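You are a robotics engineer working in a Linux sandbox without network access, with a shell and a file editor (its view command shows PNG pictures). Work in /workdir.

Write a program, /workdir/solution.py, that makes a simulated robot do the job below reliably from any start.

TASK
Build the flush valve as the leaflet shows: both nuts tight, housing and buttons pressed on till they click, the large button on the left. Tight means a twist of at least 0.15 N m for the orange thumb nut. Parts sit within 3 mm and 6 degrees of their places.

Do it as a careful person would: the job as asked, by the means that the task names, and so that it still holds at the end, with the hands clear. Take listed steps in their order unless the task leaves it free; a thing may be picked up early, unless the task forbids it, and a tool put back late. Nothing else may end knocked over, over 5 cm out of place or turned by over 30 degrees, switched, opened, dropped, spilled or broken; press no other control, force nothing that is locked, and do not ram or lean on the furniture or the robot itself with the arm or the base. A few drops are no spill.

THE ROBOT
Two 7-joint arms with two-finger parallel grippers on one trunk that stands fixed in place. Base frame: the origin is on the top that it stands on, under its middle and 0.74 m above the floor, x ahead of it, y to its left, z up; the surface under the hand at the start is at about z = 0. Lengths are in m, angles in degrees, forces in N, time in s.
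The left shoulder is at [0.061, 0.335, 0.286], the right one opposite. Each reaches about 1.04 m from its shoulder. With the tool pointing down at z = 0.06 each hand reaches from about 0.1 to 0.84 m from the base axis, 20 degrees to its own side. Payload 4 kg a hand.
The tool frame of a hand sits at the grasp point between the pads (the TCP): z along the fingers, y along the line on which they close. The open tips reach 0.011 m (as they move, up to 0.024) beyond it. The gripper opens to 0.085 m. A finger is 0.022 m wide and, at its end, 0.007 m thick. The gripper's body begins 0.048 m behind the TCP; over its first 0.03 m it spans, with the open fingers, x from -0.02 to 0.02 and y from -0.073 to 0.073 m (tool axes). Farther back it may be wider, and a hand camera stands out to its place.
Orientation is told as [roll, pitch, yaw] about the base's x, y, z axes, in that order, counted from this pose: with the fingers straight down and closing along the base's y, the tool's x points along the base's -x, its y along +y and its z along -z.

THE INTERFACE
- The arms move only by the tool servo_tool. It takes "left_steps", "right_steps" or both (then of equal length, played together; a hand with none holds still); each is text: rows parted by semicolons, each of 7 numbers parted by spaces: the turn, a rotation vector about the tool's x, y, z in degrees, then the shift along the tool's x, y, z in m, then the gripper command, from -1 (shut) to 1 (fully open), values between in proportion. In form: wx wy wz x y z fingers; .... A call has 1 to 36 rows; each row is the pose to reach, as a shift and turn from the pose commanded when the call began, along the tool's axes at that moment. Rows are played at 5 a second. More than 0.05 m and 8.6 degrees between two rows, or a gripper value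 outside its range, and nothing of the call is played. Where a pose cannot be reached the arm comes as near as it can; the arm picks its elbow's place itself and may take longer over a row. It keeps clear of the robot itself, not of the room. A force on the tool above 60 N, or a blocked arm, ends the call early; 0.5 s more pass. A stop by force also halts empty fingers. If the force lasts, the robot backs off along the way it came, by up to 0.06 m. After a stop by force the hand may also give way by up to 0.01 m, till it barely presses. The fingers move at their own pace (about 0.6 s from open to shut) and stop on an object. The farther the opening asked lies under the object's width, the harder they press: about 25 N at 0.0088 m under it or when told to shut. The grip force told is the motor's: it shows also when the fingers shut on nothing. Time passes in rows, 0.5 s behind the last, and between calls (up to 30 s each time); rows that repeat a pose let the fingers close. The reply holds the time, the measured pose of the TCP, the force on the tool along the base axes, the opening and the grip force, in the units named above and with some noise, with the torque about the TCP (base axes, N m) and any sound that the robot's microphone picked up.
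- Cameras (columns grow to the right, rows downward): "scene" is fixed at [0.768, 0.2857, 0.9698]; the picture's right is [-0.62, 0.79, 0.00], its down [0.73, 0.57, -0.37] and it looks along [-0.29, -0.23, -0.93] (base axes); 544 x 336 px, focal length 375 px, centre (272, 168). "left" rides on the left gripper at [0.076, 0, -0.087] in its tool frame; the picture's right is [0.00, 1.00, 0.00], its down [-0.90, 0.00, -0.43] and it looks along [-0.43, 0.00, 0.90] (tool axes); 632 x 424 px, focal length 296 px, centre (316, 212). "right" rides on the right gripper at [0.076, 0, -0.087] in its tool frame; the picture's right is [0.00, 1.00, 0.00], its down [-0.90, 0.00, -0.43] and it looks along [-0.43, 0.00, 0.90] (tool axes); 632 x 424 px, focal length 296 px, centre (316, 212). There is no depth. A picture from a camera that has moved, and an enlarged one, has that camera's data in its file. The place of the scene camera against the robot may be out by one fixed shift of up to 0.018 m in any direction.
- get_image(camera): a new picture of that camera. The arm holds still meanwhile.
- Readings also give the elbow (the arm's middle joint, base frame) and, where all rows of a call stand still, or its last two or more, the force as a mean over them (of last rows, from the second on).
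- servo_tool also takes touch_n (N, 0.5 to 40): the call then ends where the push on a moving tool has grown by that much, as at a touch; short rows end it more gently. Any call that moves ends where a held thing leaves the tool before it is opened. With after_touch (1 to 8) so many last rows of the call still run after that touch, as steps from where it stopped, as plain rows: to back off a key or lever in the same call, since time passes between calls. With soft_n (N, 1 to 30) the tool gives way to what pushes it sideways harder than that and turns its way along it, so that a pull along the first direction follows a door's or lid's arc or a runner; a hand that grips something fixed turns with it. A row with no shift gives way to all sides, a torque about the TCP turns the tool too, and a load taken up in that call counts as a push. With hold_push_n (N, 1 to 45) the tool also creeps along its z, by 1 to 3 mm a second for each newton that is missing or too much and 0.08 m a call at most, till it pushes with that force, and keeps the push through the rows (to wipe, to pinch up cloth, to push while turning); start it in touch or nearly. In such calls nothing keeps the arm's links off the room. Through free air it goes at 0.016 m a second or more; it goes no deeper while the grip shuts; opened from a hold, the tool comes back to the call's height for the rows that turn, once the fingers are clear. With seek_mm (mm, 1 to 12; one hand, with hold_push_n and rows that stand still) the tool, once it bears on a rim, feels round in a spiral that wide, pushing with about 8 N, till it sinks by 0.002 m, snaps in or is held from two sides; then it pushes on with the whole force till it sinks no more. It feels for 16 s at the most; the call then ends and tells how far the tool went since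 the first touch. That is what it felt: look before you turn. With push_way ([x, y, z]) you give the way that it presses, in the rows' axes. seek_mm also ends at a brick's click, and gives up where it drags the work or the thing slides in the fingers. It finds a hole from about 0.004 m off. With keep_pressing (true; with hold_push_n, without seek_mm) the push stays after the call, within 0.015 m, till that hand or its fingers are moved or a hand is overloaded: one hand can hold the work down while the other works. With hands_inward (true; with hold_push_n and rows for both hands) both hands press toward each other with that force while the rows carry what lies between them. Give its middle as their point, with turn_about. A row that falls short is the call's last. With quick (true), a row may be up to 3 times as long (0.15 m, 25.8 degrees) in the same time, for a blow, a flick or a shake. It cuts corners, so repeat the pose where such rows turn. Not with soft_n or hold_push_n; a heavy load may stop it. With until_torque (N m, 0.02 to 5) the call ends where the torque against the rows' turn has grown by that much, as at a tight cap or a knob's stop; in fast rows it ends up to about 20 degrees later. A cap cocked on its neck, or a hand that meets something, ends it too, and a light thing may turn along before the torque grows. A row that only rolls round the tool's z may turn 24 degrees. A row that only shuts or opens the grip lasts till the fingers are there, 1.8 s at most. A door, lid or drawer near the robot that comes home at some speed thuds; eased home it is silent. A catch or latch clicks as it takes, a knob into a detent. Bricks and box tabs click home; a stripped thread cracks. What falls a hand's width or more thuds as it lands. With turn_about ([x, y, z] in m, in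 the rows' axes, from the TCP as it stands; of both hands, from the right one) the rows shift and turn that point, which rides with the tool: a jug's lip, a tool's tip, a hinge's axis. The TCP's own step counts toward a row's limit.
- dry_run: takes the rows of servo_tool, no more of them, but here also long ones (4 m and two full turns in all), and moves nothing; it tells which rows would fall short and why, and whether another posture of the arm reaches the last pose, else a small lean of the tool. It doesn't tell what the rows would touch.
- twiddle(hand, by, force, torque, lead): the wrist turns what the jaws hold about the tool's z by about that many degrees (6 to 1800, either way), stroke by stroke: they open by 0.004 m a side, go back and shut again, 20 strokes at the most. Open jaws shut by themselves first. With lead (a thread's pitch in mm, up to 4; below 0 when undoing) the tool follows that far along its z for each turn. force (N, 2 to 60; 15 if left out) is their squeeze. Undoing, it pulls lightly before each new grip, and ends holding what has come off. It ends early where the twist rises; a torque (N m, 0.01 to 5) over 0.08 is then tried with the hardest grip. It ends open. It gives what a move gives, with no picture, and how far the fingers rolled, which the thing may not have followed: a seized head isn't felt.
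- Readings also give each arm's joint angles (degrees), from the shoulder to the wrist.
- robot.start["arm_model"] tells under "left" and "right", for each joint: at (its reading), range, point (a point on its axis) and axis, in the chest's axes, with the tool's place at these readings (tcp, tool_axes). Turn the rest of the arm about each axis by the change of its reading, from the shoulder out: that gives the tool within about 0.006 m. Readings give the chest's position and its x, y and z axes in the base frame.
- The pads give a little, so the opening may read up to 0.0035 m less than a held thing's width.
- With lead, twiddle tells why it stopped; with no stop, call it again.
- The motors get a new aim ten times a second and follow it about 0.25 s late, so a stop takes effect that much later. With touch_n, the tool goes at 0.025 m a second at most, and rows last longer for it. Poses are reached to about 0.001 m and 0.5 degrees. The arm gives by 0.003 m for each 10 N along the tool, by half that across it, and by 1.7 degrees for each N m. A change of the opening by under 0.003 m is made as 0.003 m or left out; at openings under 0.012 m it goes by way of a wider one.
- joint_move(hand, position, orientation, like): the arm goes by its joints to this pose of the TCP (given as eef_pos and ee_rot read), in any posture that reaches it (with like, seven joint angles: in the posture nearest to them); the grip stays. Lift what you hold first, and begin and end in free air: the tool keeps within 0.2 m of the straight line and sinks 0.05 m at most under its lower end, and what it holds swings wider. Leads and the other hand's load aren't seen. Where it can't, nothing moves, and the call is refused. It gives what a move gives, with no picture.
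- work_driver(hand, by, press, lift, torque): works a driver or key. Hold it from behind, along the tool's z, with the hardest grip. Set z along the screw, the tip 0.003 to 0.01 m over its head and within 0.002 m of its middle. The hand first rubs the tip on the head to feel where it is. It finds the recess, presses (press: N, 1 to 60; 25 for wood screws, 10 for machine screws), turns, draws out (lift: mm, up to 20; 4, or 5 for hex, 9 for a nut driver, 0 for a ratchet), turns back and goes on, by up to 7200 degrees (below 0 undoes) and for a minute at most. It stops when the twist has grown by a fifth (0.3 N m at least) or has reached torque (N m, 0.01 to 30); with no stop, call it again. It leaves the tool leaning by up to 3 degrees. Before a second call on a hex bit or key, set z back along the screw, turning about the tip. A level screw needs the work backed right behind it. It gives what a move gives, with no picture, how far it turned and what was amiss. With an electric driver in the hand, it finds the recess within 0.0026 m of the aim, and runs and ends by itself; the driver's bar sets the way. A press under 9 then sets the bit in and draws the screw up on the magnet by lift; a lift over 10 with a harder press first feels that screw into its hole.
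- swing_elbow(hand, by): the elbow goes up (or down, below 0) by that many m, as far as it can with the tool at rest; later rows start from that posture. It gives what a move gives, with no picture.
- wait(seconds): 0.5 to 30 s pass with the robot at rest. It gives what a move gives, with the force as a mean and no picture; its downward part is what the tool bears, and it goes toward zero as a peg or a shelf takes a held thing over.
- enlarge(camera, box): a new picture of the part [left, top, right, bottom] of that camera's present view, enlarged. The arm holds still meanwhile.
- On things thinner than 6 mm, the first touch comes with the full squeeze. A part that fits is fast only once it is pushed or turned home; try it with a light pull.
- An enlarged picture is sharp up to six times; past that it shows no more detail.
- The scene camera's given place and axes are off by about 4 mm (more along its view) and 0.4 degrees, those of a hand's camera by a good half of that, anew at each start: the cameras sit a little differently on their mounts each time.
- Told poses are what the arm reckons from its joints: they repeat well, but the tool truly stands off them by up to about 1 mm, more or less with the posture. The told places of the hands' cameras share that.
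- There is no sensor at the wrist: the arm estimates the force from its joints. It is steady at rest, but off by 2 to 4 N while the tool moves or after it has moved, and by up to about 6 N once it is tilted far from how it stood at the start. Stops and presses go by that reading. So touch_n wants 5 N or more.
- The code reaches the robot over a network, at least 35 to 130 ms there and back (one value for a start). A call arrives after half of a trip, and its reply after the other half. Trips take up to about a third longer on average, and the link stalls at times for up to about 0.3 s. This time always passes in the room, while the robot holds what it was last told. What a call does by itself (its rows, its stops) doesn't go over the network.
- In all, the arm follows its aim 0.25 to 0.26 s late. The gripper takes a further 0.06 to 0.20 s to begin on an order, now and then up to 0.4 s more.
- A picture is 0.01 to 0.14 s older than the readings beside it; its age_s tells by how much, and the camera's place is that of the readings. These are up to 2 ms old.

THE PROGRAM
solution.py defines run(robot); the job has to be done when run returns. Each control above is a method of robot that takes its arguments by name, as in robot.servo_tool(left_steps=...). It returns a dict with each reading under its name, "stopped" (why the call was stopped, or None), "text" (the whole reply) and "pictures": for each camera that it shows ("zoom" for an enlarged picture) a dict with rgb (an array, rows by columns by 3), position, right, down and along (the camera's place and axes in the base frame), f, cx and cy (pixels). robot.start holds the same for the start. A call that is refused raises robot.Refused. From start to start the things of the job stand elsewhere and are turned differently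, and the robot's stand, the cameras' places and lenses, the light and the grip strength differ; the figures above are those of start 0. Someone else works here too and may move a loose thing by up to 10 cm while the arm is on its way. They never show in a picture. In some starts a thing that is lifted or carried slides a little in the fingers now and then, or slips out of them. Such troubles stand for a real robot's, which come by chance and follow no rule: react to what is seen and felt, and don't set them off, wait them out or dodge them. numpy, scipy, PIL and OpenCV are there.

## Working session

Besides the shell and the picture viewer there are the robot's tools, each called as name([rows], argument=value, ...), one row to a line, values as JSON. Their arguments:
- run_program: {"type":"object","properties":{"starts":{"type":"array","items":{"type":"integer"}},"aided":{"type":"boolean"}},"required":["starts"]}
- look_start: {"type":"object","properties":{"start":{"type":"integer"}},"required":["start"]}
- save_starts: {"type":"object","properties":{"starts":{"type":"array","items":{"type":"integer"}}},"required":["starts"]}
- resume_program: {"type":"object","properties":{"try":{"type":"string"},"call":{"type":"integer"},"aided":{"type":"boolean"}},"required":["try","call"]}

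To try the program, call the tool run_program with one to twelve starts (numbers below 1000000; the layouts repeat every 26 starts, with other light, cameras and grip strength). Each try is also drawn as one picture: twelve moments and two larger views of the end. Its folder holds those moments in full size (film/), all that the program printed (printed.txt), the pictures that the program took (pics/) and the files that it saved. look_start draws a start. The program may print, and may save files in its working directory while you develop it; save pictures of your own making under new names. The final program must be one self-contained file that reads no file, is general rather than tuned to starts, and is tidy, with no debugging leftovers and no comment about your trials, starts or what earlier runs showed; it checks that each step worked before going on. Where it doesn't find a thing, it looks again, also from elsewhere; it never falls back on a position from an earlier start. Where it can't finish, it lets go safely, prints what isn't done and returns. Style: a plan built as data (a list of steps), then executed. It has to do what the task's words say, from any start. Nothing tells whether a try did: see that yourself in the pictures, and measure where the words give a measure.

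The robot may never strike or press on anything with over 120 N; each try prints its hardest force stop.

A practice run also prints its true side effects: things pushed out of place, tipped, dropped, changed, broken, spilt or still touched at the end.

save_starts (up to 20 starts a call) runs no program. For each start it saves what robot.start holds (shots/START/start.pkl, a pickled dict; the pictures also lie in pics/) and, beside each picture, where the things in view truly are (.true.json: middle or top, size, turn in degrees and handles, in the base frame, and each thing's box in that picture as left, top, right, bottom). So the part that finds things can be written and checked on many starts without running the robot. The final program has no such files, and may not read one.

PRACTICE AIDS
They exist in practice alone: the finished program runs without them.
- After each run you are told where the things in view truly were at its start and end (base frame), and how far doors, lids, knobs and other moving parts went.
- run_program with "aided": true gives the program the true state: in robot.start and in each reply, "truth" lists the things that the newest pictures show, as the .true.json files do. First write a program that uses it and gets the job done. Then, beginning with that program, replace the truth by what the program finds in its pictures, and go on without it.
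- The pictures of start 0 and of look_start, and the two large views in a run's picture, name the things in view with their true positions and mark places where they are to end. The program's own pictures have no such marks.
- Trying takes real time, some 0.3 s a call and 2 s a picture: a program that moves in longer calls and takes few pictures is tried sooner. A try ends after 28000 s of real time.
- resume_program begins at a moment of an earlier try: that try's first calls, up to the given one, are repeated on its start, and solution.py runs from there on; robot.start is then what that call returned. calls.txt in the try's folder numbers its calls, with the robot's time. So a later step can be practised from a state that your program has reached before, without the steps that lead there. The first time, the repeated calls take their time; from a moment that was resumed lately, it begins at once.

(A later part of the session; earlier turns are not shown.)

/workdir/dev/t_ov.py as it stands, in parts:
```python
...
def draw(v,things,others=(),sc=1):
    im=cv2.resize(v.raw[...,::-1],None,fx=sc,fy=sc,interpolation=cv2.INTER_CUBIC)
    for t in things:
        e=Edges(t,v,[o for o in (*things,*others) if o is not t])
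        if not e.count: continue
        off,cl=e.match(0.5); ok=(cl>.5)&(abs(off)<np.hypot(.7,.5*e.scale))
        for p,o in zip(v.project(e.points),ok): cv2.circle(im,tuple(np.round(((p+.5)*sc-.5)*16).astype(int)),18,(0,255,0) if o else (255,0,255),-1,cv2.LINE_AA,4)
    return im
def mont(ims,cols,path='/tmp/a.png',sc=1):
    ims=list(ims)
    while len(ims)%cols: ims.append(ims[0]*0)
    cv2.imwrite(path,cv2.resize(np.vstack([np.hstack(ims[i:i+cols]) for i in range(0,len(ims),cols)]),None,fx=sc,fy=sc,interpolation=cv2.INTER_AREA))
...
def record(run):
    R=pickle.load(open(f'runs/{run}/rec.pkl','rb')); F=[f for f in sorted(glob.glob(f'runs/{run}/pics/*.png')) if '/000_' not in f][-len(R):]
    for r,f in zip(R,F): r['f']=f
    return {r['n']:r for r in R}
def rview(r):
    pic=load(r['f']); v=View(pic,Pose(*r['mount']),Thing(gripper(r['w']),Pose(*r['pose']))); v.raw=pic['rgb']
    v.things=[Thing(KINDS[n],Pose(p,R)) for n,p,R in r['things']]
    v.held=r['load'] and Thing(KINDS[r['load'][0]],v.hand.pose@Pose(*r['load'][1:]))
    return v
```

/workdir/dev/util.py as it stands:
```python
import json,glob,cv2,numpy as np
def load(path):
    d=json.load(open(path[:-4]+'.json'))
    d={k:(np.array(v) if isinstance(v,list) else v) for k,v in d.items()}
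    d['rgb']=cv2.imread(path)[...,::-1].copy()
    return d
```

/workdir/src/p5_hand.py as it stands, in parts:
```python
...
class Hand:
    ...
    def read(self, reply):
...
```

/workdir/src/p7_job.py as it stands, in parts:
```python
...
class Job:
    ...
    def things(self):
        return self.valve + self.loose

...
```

```bash
cd /workdir && cat src/p7_job.py; cat dev/debug.py; cat dev/build.sh; cat dev/t_ov.py; cat dev/m.py; ls; ls runs | tail -30
```

```text
# ---------------------------------------------------------------- the job

YAWS = np.arange(60, 301, 7.5)      # of a hand, well within the range of either wrist


def without(things, *left_out):
    return [thing for thing in things if thing not in left_out]


def roomiest(poses, opening, things, yaw):
    """Of these poses of a hand, the one with the most room around it, and then nearest this yaw."""
    return min(poses, key=lambda pose: crowding(pose, opening, things) + abs(pose.yaw % 360 - yaw) / 100
               + max(abs(pose.yaw % 360 - 180) - 122, 0))


def grips(part):
    """The poses in which a hand can hold the part."""
    kind = part.kind
    grasped = part.pose.apply(UP * kind.tips)
    centre = (*grasped[:2], max(grasped[2], BOARD + 2) + fingertip(kind.width))
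    yaws = part.pose.yaw + np.array([0, 180]) if kind.period else YAWS
    return [upright(centre, yaw) @ Pose((0, kind.aside, 0)) for yaw in yaws]


def as_gripped(hand, part):
    """The part in the hand's axes, as the pads have centred and squared it."""
    kind, pose = part.kind, hand.pose.inverse() @ part.pose
    lean = np.degrees(np.arcsin(pose.R[0, 2]))
    turn = 180 * round(pose.yaw / 180) if kind.period else 0
    return Thing(kind, Pose((pose.p[0], -kind.aside, pose.p[2]),
                            rotation([0, lean, 0]) @ rotation(UP * turn)))


def holding(hand, place, yaw):
    """The hand's pose, as near this yaw as the load's shape allows, with the load at this place."""
    yaw, period = yaw + hand.load.pose.yaw, hand.load.kind.period
    yaw += wrapped(place.yaw - yaw, period) if period else 0
    return upright(place.p, yaw) @ hand.load.pose.inverse()


class Job:
    def __init__(self, robot):
        self.setbacks = Setback, robot.Refused
        self.left, self.right = self.hands = Hand(robot, "left"), Hand(robot, "right")
        self.seat = None
        self.loose = []     # the parts that lie on the board
        self.fitted = {}    # for each finished step, its part
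        self.vacated = []   # the places where parts lay, and their holders may still stand

    @property
    def valve(self):
        return [self.seat, *self.fitted.values()]

    @property
    def things(self):
        return self.valve + self.loose

    def call_on(self, hand):
        """The hand, once the other one is out of its way."""
        without(self.hands, hand)[0].park()
        return hand

    def hand_for(self, point):
        beside = point[1] - self.seat.pose.p[1]
        if abs(beside) < STUD + 20:
            return self.call_on(min(self.hands, key=lambda hand: norm(hand.pose.p - point)))
        return self.call_on(self.left if beside > 0 else self.right)

    def host(self, step):
        return next(thing for thing in self.valve if thing.kind is step.host)

    def place(self, step, height):
        """The pose of the step's part at this height on its way home."""
        host = self.host(step).pose
        spot = host.apply((step.x, 0, BOARD + step.entry - host.p[2]))
        yaw = self.seat.pose.yaw + wrapped(host.yaw - self.seat.pose.yaw, 180)
        return upright((*spot[:2], BOARD + height), yaw)

    def carrying_height(self, hand):
        """The height of the TCP at which the load passes over everything."""
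        top = max(thing.outline[:, 2].max() for thing in self.things)
        return max(top + 20 + hand.pose.p[2] - hand.held.pose.p[2], 235)

    # ------------------------------------------------------------ looking round

    def survey(self, hand):
        """Finds the seat and the parts on this hand's side, and sets its camera right by them."""
        self.call_on(hand).asked = WIDE_OPEN
        for x, y in ((560, 100), (560, -100), (560, 300), (680, 100), (450, 100)):
            hand.travel(viewpoint((x, y * hand.side), 180, 350))
            views = [hand.look()]
            if seat := find(SEAT, views):
                break
        else:
            raise Setback("the valve seat was not found")
        self.seat = seat = Thing(SEAT, upright(seat.pose.p, seat.pose.yaw % 180))
        for yaw, ahead in ((90, 0), (180, 100), (270, 0))[::hand.side]:
            hand.move(viewpoint(seat.pose.p, yaw, 285, ahead))
            views.append(hand.look(seat.hull))
        hand.mount = calibrate([seat], views, rough_mount(seat, views))
        for x, y, yaw in ((0, 200, 180 + 90 * hand.side), (70, 290, 180), (70, 150, 180)):
            hand.move(viewpoint(seat.pose.p + (x, y * hand.side, 0), yaw))
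            views.append(hand.look())
        parts, known = [], [thing.kind for thing in self.loose]
        for kind in sorted((step.kind for step in PLAN), key=lambda kind: -kind.radius):
            if kind in known:
                known.remove(kind)
            elif part := find(kind, views[-3:], self.things + parts,
                              lambda thing: (thing.middle - seat.middle)[1] * hand.side > 0):
                parts.append(part)
        hand.mount = calibrate([seat, *parts], views, hand.mount)
        self.loose += parts

    def hunt(self, kind, near):
        """Looks for a part that is not where it was: first near that place, then all round."""
        seat = self.seat.pose.p
        for place in (near, *(seat + (x, y, 0) for x in (0, 130) for y in (-220, 0, 220))):
            hand, views = self.hand_for(place), []
            hand.asked = WIDE_OPEN
            for ahead, aside in ((100, 50), (40, -50)):
                hand.travel(viewpoint(place, 180, CRUISE + 20, ahead, aside))
                views.append(hand.look())
            if part := find(kind, views, self.things):
                self.loose.append(locate(part, views, self.things, 3, kind.rests - BOARD + 0.5))
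                return self.loose[-1]
        raise Setback(f"the {kind.name} was not found")

    def move_valve(self, pose):
        change = pose @ self.seat.pose.inverse()
        for thing in self.valve:
            thing.pose = change @ thing.pose

    def follow_seat(self, views):
        """Updates the valve's place from these views. Tells whether they show it."""
        others = without(self.things, self.seat)
        seat = locate(self.seat, views, others, span=4)
        if support(seat, views, others) < 0.4:
            return False
        self.move_valve(seat.pose)
        return True

    def regain_seat(self, hand, height):
        """Finds the valve again after it has been moved."""
        was = self.seat.pose
        for aside in (80, -80):
            hand.travel(viewpoint(was.p, 180, height + 40, 60, aside), height)
            views = [hand.look()]
            for guess in guesses(SEAT, views, 3):
                self.move_valve(upright(guess.pose.p, was.yaw + wrapped(guess.pose.yaw - was.yaw, 180)))
                if self.follow_seat(views):
                    return
        self.move_valve(was)
        raise Setback("the valve was not found")

    def regard_load(self, hand, view):
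        """Updates how the part sits in the fingers, if it has slid."""
        held, others, view.load = hand.held, self.valve, None
        seen = search(held, [view], (6, 0, 6, 0, 10, 0), others, hand.pose)
        seen = refine(seen, [view], (1, 0.5, 1, 0.5, 1, 0.5 * bool(held.kind.period)), others, hand.pose)
        if not is_there(seen, [view], others, 0.35):
            raise Setback(f"the {held.kind.name} does not show between the fingers")
        if support(seen, [view], others) > support(held, [view], others) + 0.25:
            hand.load = Thing(held.kind, hand.pose.inverse() @ seen.pose)
        view.load = hand.held
        return seen

    def inspect(self, hand, step):
        """The step's part as it is seen at its place or on the way there, or None."""
        home, high = (Thing(step.kind, self.place(step, z)) for z in (step.home, step.entry))
        hand.asked, views = WIDE_OPEN, []
        for yaw in (150, 210):
            hand.travel(viewpoint(home.pose.p, yaw, CRUISE, 110))
            views.append(hand.look(np.vstack([home.hull, high.hull])))
        for height in np.arange(step.home, step.entry + 8, 10):
            part = search(Thing(step.kind, self.place(step, height)), views, (3, 3, 6, 0, 0, 0), self.valve)
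            part = refine(part, views, (2, 2, 3, 1, 1, 2 * bool(step.kind.period)), self.valve)
            if is_there(part, views, self.valve):
                return part
        return None

    # ------------------------------------------------------------ taking and leaving a part

    def take_hold(self, hand, part):
        """Grips the part, looking again at each stage of the way. Tells whether it was there."""
        kind, others, views = part.kind, without(self.things, part), []
        hand.asked = opening = kind.width + (9 if kind.aside else 16)
        yaw = roomiest(grips(part), opening, others, 180).yaw

        def grip():
            return min(grips(part), key=lambda pose: abs(wrapped(pose.yaw - yaw)))

        def still_there(span, rise):
            views.append(hand.look(part.hull))
            seen = locate(part, views[-1:], others, span)
            if norm(seen.pose.p - part.pose.p) > span - 1 or not is_there(seen, views[-1:], others):
                return False
            part.pose = locate(seen, views, others, 0, rise).pose
            return True

        hand.travel(viewpoint(part.middle, yaw))
        if not still_there(8, 0):
            return False
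        hand.travel(grip().at_height(part.pose.p[2] + kind.height + fingertip(opening) + 25))
        if not still_there(3.5, 0.5):
            return False
        hand.move(grip().at_height(hand.aim.p[2] - 15))
        if hand.move(grip(), stride=8, touch_n=10):
            raise Setback(f"the fingers met something at the {kind.name}")
        if not still_there(3.5, 0.5):
            return False
        hand.grip(0)
        if abs(hand.opening - kind.width) > 3.5:
            raise Setback(f"the fingers did not close on the {kind.name}")
        hand.load, hand.clicked = as_gripped(hand, part), False
        return True

    def lay_down(self, hand):
        """Stands the load on the freest spot of the board."""
        taken = np.vstack([thing.outline for thing in self.things + self.vacated])[:, :2]
        spots = self.seat.pose.p + list(product(range(-90, 111, 20), range(-280, 281, 20), [0]))
        spot = max(spots[(spots - self.seat.pose.p)[:, 1] * hand.side >= 0],
                   key=lambda spot: norm(taken - spot[:2]).min())
        place = upright(spot, self.seat.pose.yaw)
        goal = roomiest([holding(hand, place, yaw) for yaw in YAWS], hand.opening + 8, self.things, 180)
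        hand.travel(goal.shifted(z=20), self.carrying_height(hand))
        hand.lower(-5, 7)
        part = Thing(hand.load.kind, upright((*hand.held.pose.p[:2], BOARD), hand.held.pose.yaw))
        self.loose.append(part)
        hand.release()

    # ------------------------------------------------------------ fitting a part

    def line_up(self, hand, step):
        """Brings the load just over what it goes onto."""
        host, height = self.host(step), self.carrying_height(hand)
        for _ in range(3):
            lowest = self.place(step, max(step.home, step.let_go))
            yaw = roomiest([holding(hand, lowest, yaw) for yaw in YAWS], step.kind.width + 8,
                           self.valve, hand.pose.yaw % 360).yaw
            hand.travel(viewpoint(lowest.p, yaw, height, aside=60 * (step.kind.radius > 50)), height)
            views = [hand.look(np.vstack([self.seat.hull, host.hull]))]
            if self.follow_seat(views):
                break
            self.regain_seat(hand, height)
        else:
            raise Setback("the valve does not show clearly")
        hand.travel(holding(hand, self.place(step, step.entry + 18), yaw), height)
        mouth = self.place(step, step.entry).apply(circle((0, 0, 0), 40)[:, :3])
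        views.append(hand.look(np.vstack([hand.held.hull, mouth])))
        self.regard_load(hand, views[-1])
        views[0].load = Thing(step.kind, views[0].hand.pose @ hand.load.pose)
        if host is self.seat:
            self.follow_seat(views)
        else:
            host.pose = locate(host, views, without(self.valve, host), 2, 0.5).pose
        hand.settle(holding(hand, self.place(step, step.entry + 3), yaw))

    def enter(self, hand, step):
        """Starts the load onto its host, feeling for the way if it catches."""
        inside = max(step.entry - step.lead_in, step.let_go)
        for attempt in range(3):
            if attempt or hand.height > inside + 1 or self.off_axis(hand.held, step) > 4:
                self.line_up(hand, step)
                hand.lower(inside - 2, 7)
            if hand.height > inside + 1:
                hand.lower(inside - 2, 6)
            if hand.height > inside + 1:
                hand.play([hand.aim] * 2, hold_push_n=9, seek_mm=3 + attempt)
            if hand.height < inside + 1:
                return
        raise Setback(f"the {step.kind.name} does not go on")

    def off_axis(self, part, step):
        return norm((part.pose.p - self.place(step, 0).p)[:2])

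    def slide_on(self, hand, step):
        """Lowers the part till it rests, or as far as the hand can follow it."""
        end = step.let_go or step.home
        for touch in (8, 10, 12):
            if step.let_go and hand.height < end + 1:
                return
            hand.lower(step.let_go or end - 5, touch)
            if hand.height < end + 1.5:
                return
        raise Setback(f"the {step.kind.name} sticks on its way down")

    def screw_on(self, hand, step):
        hand.lower(step.home, 6)
        home = hand.pose.p[2] - hand.height + step.home
        for _ in range(6):
            if hand.twiddle(TIGHT, THREAD_PITCH) and hand.pose.p[2] < home + 2.5:
                return
            level = max(hand.pose.p[2], home)
            hand.move(upright(self.place(step, level - BOARD).p, hand.pose.yaw))
        raise Setback("the nut does not come tight")

    def press_on(self, hand, step):
        for force in (14, 14):
            if not hand.clicked:
                hand.lower(step.home - 6, force)
        if not hand.clicked:
            raise Setback(f"the {step.kind.name} does not click")

    # ------------------------------------------------------------ running the plan

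    def next_part(self, step, near):
        """The part for this step: the one already on its way home, or a loose one."""
        if near is not None:
            place = self.place(step, step.home).p
            if norm((near - place)[:2]) < 40 and (part := self.inspect(self.hand_for(near), step)):
                return part
            return self.hunt(step.kind, near)
        return min((thing for thing in self.loose if thing.kind is step.kind), default=None,
                   key=lambda thing: norm(thing.pose.p - self.seat.pose.p)
                   ) or self.hunt(step.kind, self.seat.pose.p)

    def is_home(self, part, step):
        return (self.off_axis(part, step) < 2.8 and part.pose.tilt < 5
                and -4 < part.pose.p[2] - BOARD - step.home < 2)

    def fit(self, hand, part, step):
        """Takes the part and brings it home. Returns it as it is seen there."""
        loose = part in self.loose
        self.loose = without(self.loose, part)
        if not self.take_hold(hand, part):
            raise Setback(f"the {step.kind.name} is not where it was")
        if loose:
            self.vacated.append(part)
            hand.move(hand.aim.shifted(z=25), stride=10)
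            self.regard_load(hand, hand.look(hand.held.hull))
        self.enter(hand, step)
        getattr(self, step.action)(hand, step)
        hand.release()
        part = self.inspect(hand, step)
        if not (part and self.is_home(part, step)):
            raise Setback(f"the {step.kind.name} does not sit at its place")
        return part

    def carry_out(self, step):
        near = None     # where the part was last had, if it has got away
        for _ in range(ATTEMPTS):
            part = self.next_part(step, near)
            if step.action == "slide_on" and self.is_home(part, step):
                break
            hand = self.hand_for(part.pose.p)
            try:
                part = self.fit(hand, part, step)
                break
            except self.setbacks as setback:
                print(f"Trying again: {setback}.")
                near = self.clear(hand)
        else:
            raise Setback(f"the {step.kind.name} could not be fitted")
        self.fitted[step] = part

    def clear(self, hand):
        """Frees the hand after a setback. Returns where its part is to be looked for, if lost."""
        if hand.load:
            self.lay_down(hand)
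            return None
        hand.release()
        return hand.pose.p


def run(robot):
    job = Job(robot)
    try:
        job.survey(job.left)
        job.survey(job.right)
        for step in PLAN:
            job.carry_out(step)
        print("The valve is built.")
    except job.setbacks as setback:
        missing = [step.kind.name for step in PLAN if step not in job.fitted]
        print(f"Stopped: {setback}. Not fitted: {', '.join(missing)}.")
    for hand in job.hands:
        hand.park()


# ---- development log (not part of the final program)
import time as _time, pickle as _pickle
np.set_printoptions(precision=1, suppress=True, linewidth=200)
_LOG = open('log.txt', 'w'); _S = {'t': 0, 'n': 0, 'truth': []}; _REC = []
def log(*a): print(f"{_S['t']:.0f} #{_S['n']}", *a, file=_LOG, flush=True)
_KEY = {'valve seat': 'valve seat', 'seal': 'seal', 'overflow tube': 'overflow', 'large float': 'blue', 'small float': 'green', 'guide bridge': 'yellow', 'top bridge': 'black top', 'spacer sleeve': 'sleeve', 'thumb nut': 'nut', 'button housing': 'housing', 'large button': 'large chrome', 'small button': 'small chrome'}
def _err(t):
    if t is None: return 'NONE'
    c = [u for u in _S['truth'] if _KEY[t.kind.name] in u['name']]
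    if not c: return f'at {t.pose.p} tilt {t.pose.tilt:.1f}'
    u = min(c, key=lambda u: norm(np.array(u['centre']) * 1e3 - t.middle))
    return f"at {t.pose.p} tilt {t.pose.tilt:.1f} err {t.middle - np.array(u['centre']) * 1e3} truetilt {u['tilt']}"
class _Robot:
    def __init__(s, r): s.r = r; s.start = r.start; s.Refused = r.Refused
    def __getattr__(s, n):
        def f(**k):
            r = getattr(s.r, n)(**k); _S['n'] += 1; _S['t'] = r.get('time', _S['t'])
            if 'pictures' in r and r['pictures']: _S['truth'] = r.get('truth', [])
            side = k.get('hand') or ('left' if 'left_steps' in k else 'right')
            opt = {a: b for a, b in k.items() if 'steps' not in a}
            if n in ('servo_tool', 'twiddle') and (opt or r['stopped'] or r.get('heard')):
                extra = {a: b for a, b in r.items() if a not in ('text', 'truth', 'pictures', 'time') and not a.startswith(('left', 'right', 'chest', 'stopped'))}
                log('    ', n, *opt.values(), np.array(r[side + '_eef_pos']) * 1e3, 'F', np.array(r[side + '_wrist_force']), (r['stopped'] or '').split(': ')[-1][:30], extra or '', r['text'][:110].replace('\n', ' ') if 'seek_mm' in k or n == 'twiddle' else '')
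            return r
        return f
def _wrap(owner, name, after):
    g = owner.__dict__[name] if isinstance(owner, type) else owner[name]
    st = isinstance(g, staticmethod); g = g.__func__ if st else g
    def f(*a, **k):
        try: r = g(*a, **k)
        except Exception as e:
            log('  !', name, repr(e)); raise
        after(r, *a, **k); return r
    if isinstance(owner, type): setattr(owner, name, staticmethod(f) if st else f)
    else: owner[name] = f
def _look(v, h, *a):
    _REC.append(dict(n=_S['n'], hand=h.name, pose=(h.pose.p, h.pose.R), w=h.opening, mount=(h.mount.p, h.mount.R), load=h.load and (h.load.kind.name, h.load.pose.p, h.load.pose.R), truth=_S['truth'],
                     things=[(t.kind.name, t.pose.p, t.pose.R) for t in (_S['job'].things if _S['job'].seat else [])]))
    _pickle.dump(_REC, open('rec.pkl', 'wb'))
_wrap(Hand, 'look', _look)
_wrap(Job, '__init__', lambda r, j, *a: _S.update(job=j))
_wrap(globals(), 'is_there', lambda r, t, v, o, e=0: log('    see', t.kind.name, r, f'{support(t, v, o):.2f}', _err(t)))
_wrap(Job, 'survey', lambda r, j, h: log('SURVEY', h.name, Pose().twist_to(h.mount), j.seat.pose.p, len(j.loose)))
_wrap(Job, 'follow_seat', lambda r, j, v: log('    seat', r, f'{support(j.seat, v, without(j.things, j.seat)):.2f}', j.seat.pose.p, f'{j.seat.pose.yaw:.2f}'))
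_wrap(Job, 'regard_load', lambda r, j, h, v: log('  load', r.kind.name, h.load.pose.p, f'{h.load.pose.tilt:.1f}', 'seen-est', h.load.pose.twist_to(h.pose.inverse() @ r.pose), f'w {h.opening:.1f}'))
_wrap(globals(), 'as_gripped', lambda r, h, p: log('  grip', p.kind.name, f'yaw {h.pose.yaw:.0f}', h.pose.local(p.pose.p)))
_wrap(Job, 'line_up', lambda r, j, h, s: log('  lined', f'yaw {h.pose.yaw:.0f}', j.place(s, 0).p[:2], 'off', (h.held.pose.p - j.place(s, 0).p)[:2]))
_wrap(Hand, 'lower', lambda r, h, z, t: log('  lower', h.load.kind.name, f'to {z:.1f} got {h.height:.1f}', r))
_wrap(Job, 'inspect', lambda r, j, h, s: log('  inspect', s.kind.name, r and j.place(s, s.home).twist_to(r.pose)))
_wrap(Job, 'fit', lambda r, j, h, p, s: log('DONE', s.kind.name))
_run = run
def run(robot):
    _run(_Robot(robot))
cd /workdir; cat src/p[1-7]_*.py > solution.py; [ "$1" = final ] || cat dev/debug.py >> solution.py; (cd /tmp; python3 -c "import sys; sys.path.insert(0,'/workdir'); import solution"; rm -rf /workdir/__pycache__); wc -l solution.py
import sys,glob,pickle,time; sys.path[:0]=['dev','.']
from util import load
for f in ('p1_geometry','p2_kit','p3_vision','p4_find'): exec(open(f'src/{f}.py').read())
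np.set_printoptions(precision=2,suppress=True,linewidth=170)
def handpose(pic):
    ax=np.column_stack([pic[k] for k in('right','down','along')]); c,s=0.9023,0.4311
    cam=np.array([[0,1,0],[c,0,s],[s,0,-c]]).T
    R=Rotation.from_matrix(ax@cam.T).as_matrix(); return Pose(np.array(pic['position'])*1000-R@CAMERA_PLACE,R)
def mkview(f,mount=Pose(),w=85):
    pic=load(f); v=View(pic,mount,Thing(gripper(w),handpose(pic))); v.raw=pic['rgb']; return v
def draw(v,things,others=(),sc=1):
    im=cv2.resize(v.raw[...,::-1],None,fx=sc,fy=sc,interpolation=cv2.INTER_CUBIC)
    for t in things:
        e=Edges(t,v,[o for o in (*things,*others) if o is not t])
        if not e.count: continue
        off,cl=e.match(0.5); ok=(cl>.5)&(abs(off)<np.hypot(.7,.5*e.scale))
        for p,o in zip(v.project(e.points),ok): cv2.circle(im,tuple(np.round(((p+.5)*sc-.5)*16).astype(int)),18,(0,255,0) if o else (255,0,255),-1,cv2.LINE_AA,4)
    return im
def mont(ims,cols,path='/tmp/a.png',sc=1):
    ims=list(ims)
    while len(ims)%cols: ims.append(ims[0]*0)
    cv2.imwrite(path,cv2.resize(np.vstack([np.hstack(ims[i:i+cols]) for i in range(0,len(ims),cols)]),None,fx=sc,fy=sc,interpolation=cv2.INTER_AREA))
import json
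NAMES={'valve seat':SEAT,'seal':SEAL,'overflow':TUBE,'blue':BLUE_FLOAT,'green':GREEN_FLOAT,'yellow':GUIDE_BRIDGE,'black top':TOP_BRIDGE,'sleeve':SLEEVE,'nut':NUT,'housing':HOUSING,'large chrome':LARGE_BUTTON,'small chrome':SMALL_BUTTON}
def truths(T):
    return [Thing(k,upright((t['centre'][0]*1e3,t['centre'][1]*1e3,t['foot_top_z'][0]*1e3),t['yaw'])) for t in T for n,k in NAMES.items() if n in t['name']]
def survey(s,h):
    F=[f for f in sorted(glob.glob(f'runs/019_start{s}/pics/*.png')) if '/000_' not in f][7*h:7*h+7]
    return [mkview(f) for f in F],truths(json.load(open(f'runs/019_start{s}/truth.json')))
KINDS={k.name:k for k in NAMES.values()}
def record(run):
    R=pickle.load(open(f'runs/{run}/rec.pkl','rb')); F=[f for f in sorted(glob.glob(f'runs/{run}/pics/*.png')) if '/000_' not in f][-len(R):]
    for r,f in zip(R,F): r['f']=f
    return {r['n']:r for r in R}
def rview(r):
    pic=load(r['f']); v=View(pic,Pose(*r['mount']),Thing(gripper(r['w']),Pose(*r['pose']))); v.raw=pic['rgb']
    v.things=[Thing(KINDS[n],Pose(p,R)) for n,p,R in r['things']]
    v.held=r['load'] and Thing(KINDS[r['load'][0]],v.hand.pose@Pose(*r['load'][1:]))
    return v
import sys,cv2,numpy as np,glob
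# usage: m.py out cols scale files...
out,cols,sc=sys.argv[1],int(sys.argv[2]),float(sys.argv[3])
I=[]
for f in sys.argv[4:]:
    im=cv2.resize(cv2.imread(f),(int(632*sc),int(424*sc)),interpolation=cv2.INTER_AREA)
    cv2.putText(im,f.split('/')[-1][:-4],(3,12),0,0.45,(255,0,255),1); I.append(im)
while len(I)%cols: I.append(I[0]*0)
cv2.imwrite(out,np.vstack([np.hstack(I[i:i+cols]) for i in range(0,len(I),cols)]))
dev
mont.py
pics
runs
shots
solution.py
src
start0
tab.py
009_start1
010_start1
011_start1
012_start1
013_start1
014_start1
015_start1
016_start1
017_start1
018_start28
018_start29
018_start30
018_start32
018_start35
018_start37
019_start40
019_start41
019_start42
019_start43
019_start44
019_start45
019_start46
019_start47
020_start30
020_start35
020_start42
021_start48
021_start49
021_start50
021_start51
```

```bash
cd /workdir && ls runs/021_start48 runs/021_start48/film; tail -n +1 runs/021_start48/log.txt | cut -c1-190 | awk 'NR>20' | head -70
```

```text
runs/021_start48:
calls.txt
film
film.png
log.txt
pics
printed.txt
rec.pkl
solution.py

runs/021_start48/film:
00_0s.png
01_12s.png
02_26s.png
03_48s.png
04_67s.png
05_82s.png
06_94s.png
07_106s.png
08_118s.png
09_132s.png
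10_149s.png
11_165s.png
87 #39      servo_tool 10 [ 545.7 -150.    45.4] F [-1.2 -0.3  2.6]   
87 #40     see seal True 0.87 at [ 546.2 -130.6   18.1] tilt 0.0 err [ 1.2 -0.6 -0.4] truetilt 0
88 #41   grip seal yaw -180 [ -0.4 -19.6 -27. ]
90 #43     see seal True 0.72 at [ 546.5 -130.    47.5] tilt 7.3 err [1.9 0.  4. ] truetilt 0
90 #43   load seal [ -0.4 -19.5 -27. ] 0.0 seen-est [-0.1 -0.5  4.2 -0.2 -7.3  0. ] w 12.5
94 #46     seat True 0.84 [461.2  15.   10. ] 90.06
98 #49     see seal True 0.87 at [461.8  16.2  75.7] tilt 4.7 err [ 1.  -0.1  1.2] truetilt 1
98 #49   load seal [ -0.4 -19.5 -27. ] 0.0 seen-est [ 0.9 -0.5  1.1 -0.3 -4.8  0. ] w 12.5
98 #49     seat True 0.79 [461.2  15.2  10. ] 90.09
100 #51   lined yaw 135 [461.2  15.2] off [ 0.3 -0.4]
101 #52      servo_tool 7 [447.7   1.5  83. ] F [-1.7  0.5  2.2] the force on the tool changed   
101 #52   lower seal to 41.0 got 46.0 True
102 #53      servo_tool 6 [447.4   1.3  80.9] F [-1.9 -1.   6.7]   
102 #53   lower seal to 41.0 got 43.9 False
110 #60     see seal True 0.94 at [460.9  14.7  51.1] tilt 1.2 err [ 0.8 -0.3  0.6] truetilt 0
110 #60   inspect seal [-0.4  0.3  1.1 -0.9 -0.8 -0. ]
110 #60 DONE seal
112 #62     see overflow tube True 0.92 at [ 375.9 -129.7   10. ] tilt 0.0 err [ 0.9  0.3 -0.5] truetilt 0
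115 #65     see overflow tube True 0.80 at [ 376.  -129.7   10. ] tilt 0.0 err [ 1.   0.3 -0.5] truetilt 0
118 #67      servo_tool 10 [ 375.8 -129.5  148.7] F [ 0.1 -0.3  3.1]   
118 #68     see overflow tube True 0.82 at [ 375.9 -129.4   10.1] tilt 0.0 err [ 0.9  0.6 -0.4] truetilt 0
120 #69   grip overflow tube yaw -180 [  -0.4    0.  -138.7]
121 #71     see overflow tube True 0.80 at [ 375.9 -129.6   35.2] tilt 0.2 err [ 1.   0.6 -0.3] truetilt 0
121 #71   load overflow tube [  -0.4    0.  -138.7] 0.1 seen-est [ 0.   0.2  0.   0.2 -0.1  0. ] w 28.8
125 #73      servo_tool [397.9   4.3 346.8] F [-0.5 -0.8  2.2] the held thing left the tool;  {'heard': 'thud'} 
125 #73   ! line_up Setback('the part slipped out of the fingers')
125 #73   ! fit Setback('the part slipped out of the fingers')
128 #77     see overflow tube False 0.12 at [423.1 -93.3  10. ] tilt 0.0 err [ 33.1 -53.3  -0.5] truetilt 0
134 #81     see overflow tube False 0.14 at [ 380.5 -128.8   10. ] tilt 0.0 err [ -9.5 -88.8  -0.5] truetilt 0
137 #85     see overflow tube False 0.19 at [318.8 -47.4  10. ] tilt 0.0 err [-71.2  -7.4  -0.5] truetilt 0
145 #90     see overflow tube False 0.13 at [ 382.1 -118.6   10. ] tilt 0.0 err [ -7.9 -78.6  -0.5] truetilt 0
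151 #95     see overflow tube False 0.16 at [580.6  42.3  10. ] tilt 0.0 err [190.6  82.3  -0.5] truetilt 0
154 #99     see overflow tube False 0.13 at [ 578.4 -166.6   10. ] tilt 0.0 err [ 188.4 -126.6   -0.5] truetilt 0
162 #104     see overflow tube False 0.15 at [579.3 202.   10. ] tilt 0.0 err [189.3 242.   -0.5] truetilt 0
```

```bash
cd /workdir && cat runs/021_start49/log.txt | cut -c1-170 | awk '/SURVEY right/{f=1} f' | head -150
```

```text
74 #32 SURVEY right [ 0.  -2.6 -5.9 -0.1  0.3 -0.2] [460.2  64.9  10. ] 13
81 #34     see seal True 0.80 at [546.1 -80.3  18. ] tilt 0.0 err [ 1.1 -0.3 -0.5] truetilt 0
84 #37     see seal True 0.78 at [544.9 -80.3  18. ] tilt 0.0 err [-0.1 -0.3 -0.5] truetilt 0
86 #39      servo_tool 10 [546.2 -99.4  45.9] F [ 0.7  0.9 -0.6]   
86 #40     see seal True 0.78 at [545.4 -80.1  18.8] tilt 0.0 err [ 0.4 -0.1  0.3] truetilt 0
87 #41   grip seal yaw -180 [  0.2 -19.1 -26.7]
88 #43     see seal True 0.78 at [545.5 -80.1  44.7] tilt 3.8 err [-0.3 -0.1  1.2] truetilt 1
88 #43   load seal [  0.  -19.9 -26.5] 3.9 seen-est [0. 0. 0. 0. 0. 0.] w 12.4
92 #46     seat True 0.85 [460.   65.1  10. ] 90.07
95 #49     see seal True 0.84 at [459.9  65.7  72.5] tilt 1.3 err [-0.   0.6 -0. ] truetilt 4
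95 #49   load seal [  0.  -19.9 -26.5] 3.9 seen-est [ 0.8  0.3 -0.9 -0.2 -1.1  0. ] w 12.4
95 #49     seat True 0.78 [459.8  64.9  10. ] 89.90
96 #50   lined yaw 135 [459.8  64.9] off [ 0.  -0.4]
97 #51      servo_tool 7 [444.5  51.7  80.8] F [-1.1 -0.7  5.3]   
97 #51   lower seal to 41.0 got 44.4 False
98 #52      servo_tool 6 [444.5  51.7  80.8] F [-1.9 -1.1  7.2]   
98 #52   lower seal to 41.0 got 44.4 False
106 #53      servo_tool 9 3 [445.2  53.4  81.2] F [-0.2  0.1  0.7] it sank and bears again, or is {'the right tool went since the first touch': [0.0007, 0.0016, 0.0002]} 
110 #56     seat True 0.86 [460.3  64.7  10. ] 90.08
113 #59     see seal True 0.87 at [460.4  65.4  72.3] tilt 1.0 err [0.4 0.3 0.8] truetilt 4
113 #59   load seal [  0.  -19.9 -26.5] 3.9 seen-est [ 0.3  0.1 -0.9 -0.2 -1.1  0. ] w 12.4
113 #59     seat True 0.79 [460.3  64.7  10. ] 90.05
114 #60   lined yaw 135 [460.3  64.7] off [-0.1 -0. ]
115 #61      servo_tool 7 [444.8  51.6  80.8] F [-1.2 -1.5  4.4]   
115 #61   lower seal to 41.0 got 44.4 False
116 #62      servo_tool 6 [444.8  51.6  80.8] F [-1.7 -1.9  6. ]   
116 #62   lower seal to 41.0 got 44.4 False
133 #63      servo_tool 9 4 [443.2  52.   80.7] F [-1.   1.  11.5]  {'the right tool went since the first touch': [-0.0016, 0.0003, -0.0002]} time: 132.8 left_eef_pos: [0
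135 #66     seat True 0.86 [459.3  63.8  10. ] 90.27
139 #70     see seal True 0.84 at [457.7  63.3  68.4] tilt 1.3 err [-0.2  1.3 -1.1] truetilt 5
139 #70   load seal [  0.  -19.9 -26.5] 3.9 seen-est [ 1.2  0.4 -2.9  0.1 -1.  -0. ] w 12.4
139 #70     seat True 0.79 [459.2  63.9  10. ] 90.25
141 #72   lined yaw 135 [459.2  63.9] off [-0.8 -0.5]
142 #73      servo_tool 7 [443.   50.2  80.9] F [-1.5  0.4  0.9] the force on the tool changed   
142 #73   lower seal to 41.0 got 44.3 True
143 #74      servo_tool 6 [443.2  50.4  80.9] F [-0.9  0.6  0.1] the force on the tool changed   
143 #74   lower seal to 41.0 got 44.4 True
160 #75      servo_tool 9 5 [436.4  49.8  80.2] F [1.2 0.1 7.1]  {'the right tool went since the first touch': [-0.0067, -0.0003, -0.0009]} time: 160.3 left_eef_pos: [0.4
160 #75   ! fit Setback('the seal does not go on')
168 #79      servo_tool 7 [565.9  43.7  37.8] F [-0.4  2.   1.6] the force on the tool changed   
168 #79   lower seal to -5.0 got 1.2 True
173 #84     see seal True 0.87 at [567.1  62.7  10. ] tilt 0.0 err [ 0.1 -0.3 -0.5] truetilt 0
176 #87     see seal True 0.90 at [567.5  63.4  10. ] tilt 0.0 err [ 0.5  0.4 -0.5] truetilt 0
178 #89      servo_tool 10 [567.6  43.7  37.3] F [0.6 1.6 0.1]   
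178 #90     see seal True 0.80 at [567.3  63.1  10.4] tilt 0.0 err [ 0.3  0.1 -0.1] truetilt 0
179 #91   grip seal yaw -180 [ -0.2 -19.3 -26.8]
180 #93     see seal True 0.86 at [566.7  63.6  36.1] tilt 3.3 err [-0.1 -0.4  0.6] truetilt 0
180 #93   load seal [ -0.2 -19.5 -26.8] 0.2 seen-est [ 0.6 -0.2 -0.4 -0.2 -3.3  0. ] w 12.4
184 #96     seat True 0.84 [459.8  63.7  10. ] 90.28
187 #99     see seal True 0.88 at [459.4  63.7  73. ] tilt 3.0 err [-0.4 -0.2  0.5] truetilt 0
187 #99   load seal [ -0.2 -19.5 -26.8] 0.2 seen-est [ 0.8 -0.1 -0.3 -0.  -3.1  0. ] w 12.4
187 #99     seat True 0.76 [459.7  63.6  10. ] 90.30
188 #100   lined yaw -135 [459.7  63.6] off [-0.5 -0.3]
189 #101      servo_tool 7 [472.9  49.7  80.5] F [-1.1  0.8  0.8] the force on the tool changed   
189 #101   lower seal to 41.0 got 43.7 True
198 #108     see seal True 0.90 at [459.5  63.   50.5] tilt 1.1 err [0.5 0.  0. ] truetilt 0
198 #108   inspect seal [-0.6  0.2  0.5 -1.1  0.1 -0. ]
198 #108 DONE seal
200 #110     see overflow tube True 0.80 at [375.7 -80.1  10. ] tilt 0.0 err [ 0.7 -0.1 -0.5] truetilt 0
204 #113     see overflow tube True 0.71 at [375.8 -79.7  10. ] tilt 0.0 err [ 0.8  0.3 -0.5] truetilt 0
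207 #115      servo_tool 10 [375.3 -79.7 149. ] F [-0.6  0.9 -0.1]   
207 #116     see overflow tube True 0.76 at [374.9 -80.4   9.9] tilt 0.0 err [-0.1 -0.4 -0.6] truetilt 0
209 #117   grip overflow tube yaw 180 [   0.4   -0.1 -138.2]
210 #119     see overflow tube True 0.68 at [374.7 -80.   35.8] tilt 0.2 err [-0.2 -0.2  0.3] truetilt 0
210 #119   load overflow tube [   0.4    0.  -138.2] 0.0 seen-est [ 0.7 -0.1 -0.6 -0.2 -0.1  0. ] w 28.8
214 #122     seat True 0.84 [459.7  63.6  10. ] 90.32
217 #125     see overflow tube True 0.71 at [458.9  63.6  73. ] tilt 0.1 err [-0.1 -0.5  0.5] truetilt 0
217 #125   load overflow tube [   0.4    0.  -138.2] 0.0 seen-est [ 0.4 -0.  -0.2 -0.1 -0.   0. ] w 28.8
217 #125     seat True 0.81 [459.7  63.5  10. ] 90.24
218 #126   lined yaw 135 [459.7  63.5] off [ 0.1 -0.4]
220 #127      servo_tool 7 [460.2  63.2 183.7] F [ 0.2  0.  -0.6]   
220 #127   lower overflow tube to 35.3 got 35.5 False
221 #128      servo_tool 8 [460.5  63.4 178.2] F [-1.1  0.6 -0.1] the force on the tool changed   
221 #128   lower overflow tube to 24.0 got 30.0 True
228 #135     see overflow tube True 0.74 at [460.   63.6  39.1] tilt 0.1 err [ 0.1 -0.3 -0.4] truetilt 0
228 #135   inspect overflow tube [ 0.1 -0.3  0.1  0.1  0.   0. ]
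228 #135 DONE overflow tube
231 #137     see large float True 0.91 at [460.8 -80.8  10. ] tilt 0.0 err [ 0.8 -0.8 -0. ] truetilt 0
234 #140     see large float True 0.85 at [459.9 -80.4  10. ] tilt 0.0 err [-0.1 -0.4 -0. ] truetilt 0
236 #142      servo_tool 10 [459.8 -81.3  47.2] F [ 0.8  0.9 -0.3]   
236 #143     see large float True 0.81 at [460.2 -80.3  10.4] tilt 0.0 err [ 0.2 -0.3  0.4] truetilt 0
238 #144   grip large float yaw 143 [  0.   -0.2 -37.7]
240 #146     see large float True 0.79 at [460.1 -80.8  34.5] tilt 0.9 err [ 0.2  0.1 -0.5] truetilt 0
240 #146   load large float [  0.    0.  -37.7] 0.1 seen-est [ 0.8  0.1 -1.3 -0.2 -0.8  0. ] w 53.6
243 #149     seat True 0.83 [459.5  64.   10. ] 90.31
245 #152     see large float True 0.81 at [459.5  64.3 204.9] tilt 1.0 err [-0.2  0.2 -0.1] truetilt 0
245 #152   load large float [  0.    0.  -37.7] 0.1 seen-est [ 0.8  0.3 -0.6  0.2 -0.8 -0. ] w 53.6
246 #153   lined yaw 135 [459.8  64. ] off [ 0.3 -0.1]
248 #154      servo_tool 7 [460.   64.1 215.8] F [-0.2  0.9  0.7]   
248 #154   lower large float to 168.0 got 168.1 False
252 #155      servo_tool 8 [460.   64.3 145.7] F [-0.4  0.3  0. ]   
252 #155   lower large float to 98.0 got 98.0 False
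260 #162     see large float True 0.85 at [460.3  64.1  61. ] tilt 1.0 err [ 0.5 -0.8  0. ] truetilt 0
260 #162   inspect large float [ 0.1 -0.5  0.   0.9  0.5 -0. ]
260 #162 DONE large float
263 #164     see guide bridge True 0.98 at [ 505.  -197.2   18. ] tilt 0.0 err [-0.  -0.2 -0. ] truetilt 0
266 #167     see guide bridge True 0.93 at [ 504.8 -197.4   18. ] tilt 0.0 err [-0.2 -0.4 -0. ] truetilt 0
268 #169      servo_tool 10 [ 504.2 -197.4   38.7] F [0.1 0.4 0. ]   
268 #170     see guide bridge True 0.94 at [ 505.2 -197.3   18.1] tilt 0.0 err [ 0.2 -0.3  0.1] truetilt 0
270 #171   grip guide bridge yaw -180 [ -0.7  -0.1 -21. ]
271 #173     see guide bridge True 0.94 at [ 505.4 -197.5   42.8] tilt 0.2 err [ 0.4 -0.5 -0.2] truetilt 1
271 #173   load guide bridge [ -0.7   0.  -21. ] 0.3 seen-est [ 0.4 -0.4 -0.1 -0.2  0.1 -0.1] w 44.0
277 #176     seat True 0.70 [458.9  62.6  10. ] 90.38
280 #179     see guide bridge True 0.88 at [458.2  62.6 205.9] tilt 0.3 err [-0.8 -0.4 -0.1] truetilt 0
280 #179   load guide bridge [ -0.7   0.6 -21.7] 0.2 seen-est [0. 0. 0. 0. 0. 0.] w 44.0
280 #179     seat True 0.62 [459.   63.1  10. ] 90.32
281 #180   lined yaw 90 [459.   63.1] off [0.1 0.7]
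283 #181      servo_tool 7 [459.1  64.1 199.6] F [-0.9  1.7  0.4]   
283 #181   lower guide bridge to 168.0 got 167.9 False
286 #182      servo_tool 8 [459.   64.2 146.3] F [-0.1  1.   0. ]   
286 #182   lower guide bridge to 115.0 got 114.6 False
294 #189     see guide bridge True 0.87 at [459.6  63.5  98. ] tilt 0.4 err [ 0.6  0.5 -0. ] truetilt 0
294 #189   inspect guide bridge [ 0.5 -0.7 -0.  -0.4  0.1 -0.1]
294 #189 DONE guide bridge
297 #191     see spacer sleeve True 0.72 at [ 376.8 -159.5   10. ] tilt 0.0 err [ 1.8  0.5 -0. ] truetilt 0
299 #194     see spacer sleeve True 0.77 at [ 375.3 -160.3   10. ] tilt 0.0 err [ 0.3 -0.3 -0. ] truetilt 0
302 #196      servo_tool 10 [ 375.6 -160.1   73.8] F [ 0.1  0.3 -0.3]   
302 #197     see spacer sleeve True 0.78 at [ 376.4 -160.4   11. ] tilt 0.0 err [ 1.4 -0.4  1. ] truetilt 0
304 #198   grip spacer sleeve yaw 180 [ -0.3   0.1 -63.3]
305 #200     see spacer sleeve True 0.83 at [ 374.8 -159.9   34.2] tilt 0.4 err [ 0.  -0.  -0.8] truetilt 0
305 #200   load spacer sleeve [ -0.3   0.  -63.3] 0.1 seen-est [ 1.5 -0.2 -1.3 -0.3 -0.3  0. ] w 18.0
310 #203     seat True 0.35 [459.2  62.5  10. ] 90.21
312 #206     see spacer sleeve True 0.80 at [459.    9.  205.2] tilt 0.6 err [-0.2  0.2 -0.8] truetilt 0
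312 #206   load spacer sleeve [ -0.3   0.  -63.3] 0.1 seen-est [ 1.2  0.1 -1.3 -0.3  0.5  0. ] w 18.0
312 #206     seat False 0.31 [459.2  62.5  10. ] 90.21
313 #207   lined yaw 120 [459.5   8.7] off [0.2 0.6]
314 #208      servo_tool 7 [459.8   9.1 252.3] F [0.1 0.3 1.1] the force on the tool changed   
314 #208   lower spacer sleeve to 168.0 got 179.0 True
316 #209      servo_tool 6 [459.9   8.7 240.9] F [-0.5 -1.2  0.7]   
316 #209   lower spacer sleeve to 168.0 got 167.6 False
317 #210      servo_tool 8 [459.5   8.6 238.2] F [ 0.  -0.5  1.1] the force on the tool changed   
317 #210   lower spacer sleeve to 91.0 got 164.9 True
322 #211      servo_tool 10 [459.6   7.8 170. ] F [-0.1 -1.6  1. ] the force on the tool changed   
322 #211   lower spacer sleeve to 91.0 got 96.7 True
330 #218     see spacer sleeve True 0.81 at [459.1   8.2 105.4] tilt 0.3 err [ 0.3 -0.7 -0.6] truetilt 0
330 #218   inspect spacer sleeve [-0.4  0.4 -0.6  0.3  0.1  0. ]
330 #218 DONE spacer sleeve
333 #220     see spacer sleeve True 0.66 at [ 376.  -224.8   10. ] tilt 0.0 err [ 1.   0.2 -0. ] truetilt 0
337 #223     see spacer sleeve True 0.83 at [ 375.7 -225.5   10. ] tilt 0.0 err [ 0.7 -0.5 -0. ] truetilt 0
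340 #225      servo_tool 10 [ 375.6 -224.9   72.5] F [-0.1  0.8  0.7]   
340 #226     see spacer sleeve True 0.76 at [ 375.5 -225.5   10.1] tilt 0.0 err [ 0.5 -0.5  0.1] truetilt 0
341 #227   grip spacer sleeve yaw -180 [  0.1   0.3 -62.5]
342 #229     see spacer sleeve True 0.81 at [ 374.8 -225.4   34.6] tilt 0.5 err [ 0.1 -0.5 -0.4] truetilt 0
342 #229   load spacer sleeve [  0.1   0.  -62.5] 0.1 seen-est [ 0.9  0.  -0.8 -0.4 -0.4  0. ] w 18.0
348 #232     seat False 0.23 [459.2  62.5  10. ] 90.21
350 #234     seat False 0.04 [550. 191.  10.] 8.02
350 #234     seat False 0.10 [460.   63.5  10. ] 90.45
350 #234     seat False 0.05 [391.  -74.5  10. ] 50.19
357 #236     seat False 0.03 [505. 332.  10.] 179.87
357 #236     seat False 0.07 [388. -61.  10.] 3.85
```

```bash
cd /workdir && awk '/^357 #236/{f=1} f' runs/021_start49/log.txt | cut -c1-200; cat runs/021_start49/printed.txt; cat > /tmp/t.py <<'E'
exec(open('dev/t_ov.py').read())
R=record('021_start49'); ims=[]
for n in (203,206,232,234):
    v=rview(R[n]); v.load=v.held
    ims.append(draw(v,v.things[:1],v.things[1:]))
R=record('021_start48'); print(list(R)[-16:])
for n in (75,77):
    v=rview(R[n]) if n in R else None
    if v: ims.append(draw(v,[]))
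mont(ims,2)
E
python3 /tmp/t.py
```

```text
357 #236     seat False 0.03 [505. 332.  10.] 179.87
357 #236     seat False 0.07 [388. -61.  10.] 3.85
357 #236     seat False 0.02 [547.  201.5  10. ] 178.82
357 #236   ! line_up Setback('the valve was not found')
357 #236   ! fit Setback('the valve was not found')
368 #239      servo_tool [429.5   3.5 170.4] F [-2.2 -0.4  2. ] the force on the tool passed i {'stops so far': '1, the hardest at 71 N'} 
Trying again: the seal does not go on.
Trying again: the valve was not found.
Stopped: the right arm did not get where it was sent: stopped in row 7 (right hand): the force on the tool passed its limit at 71 N (the readings are from after the stop); the commanded pose is now the measured one. Not fitted: spacer sleeve, small float, top bridge, thumb nut, thumb nut, button housing, large button, small button.
[68, 71, 75, 77, 79, 81, 83, 85, 88, 90, 93, 95, 97, 99, 102, 104]
```

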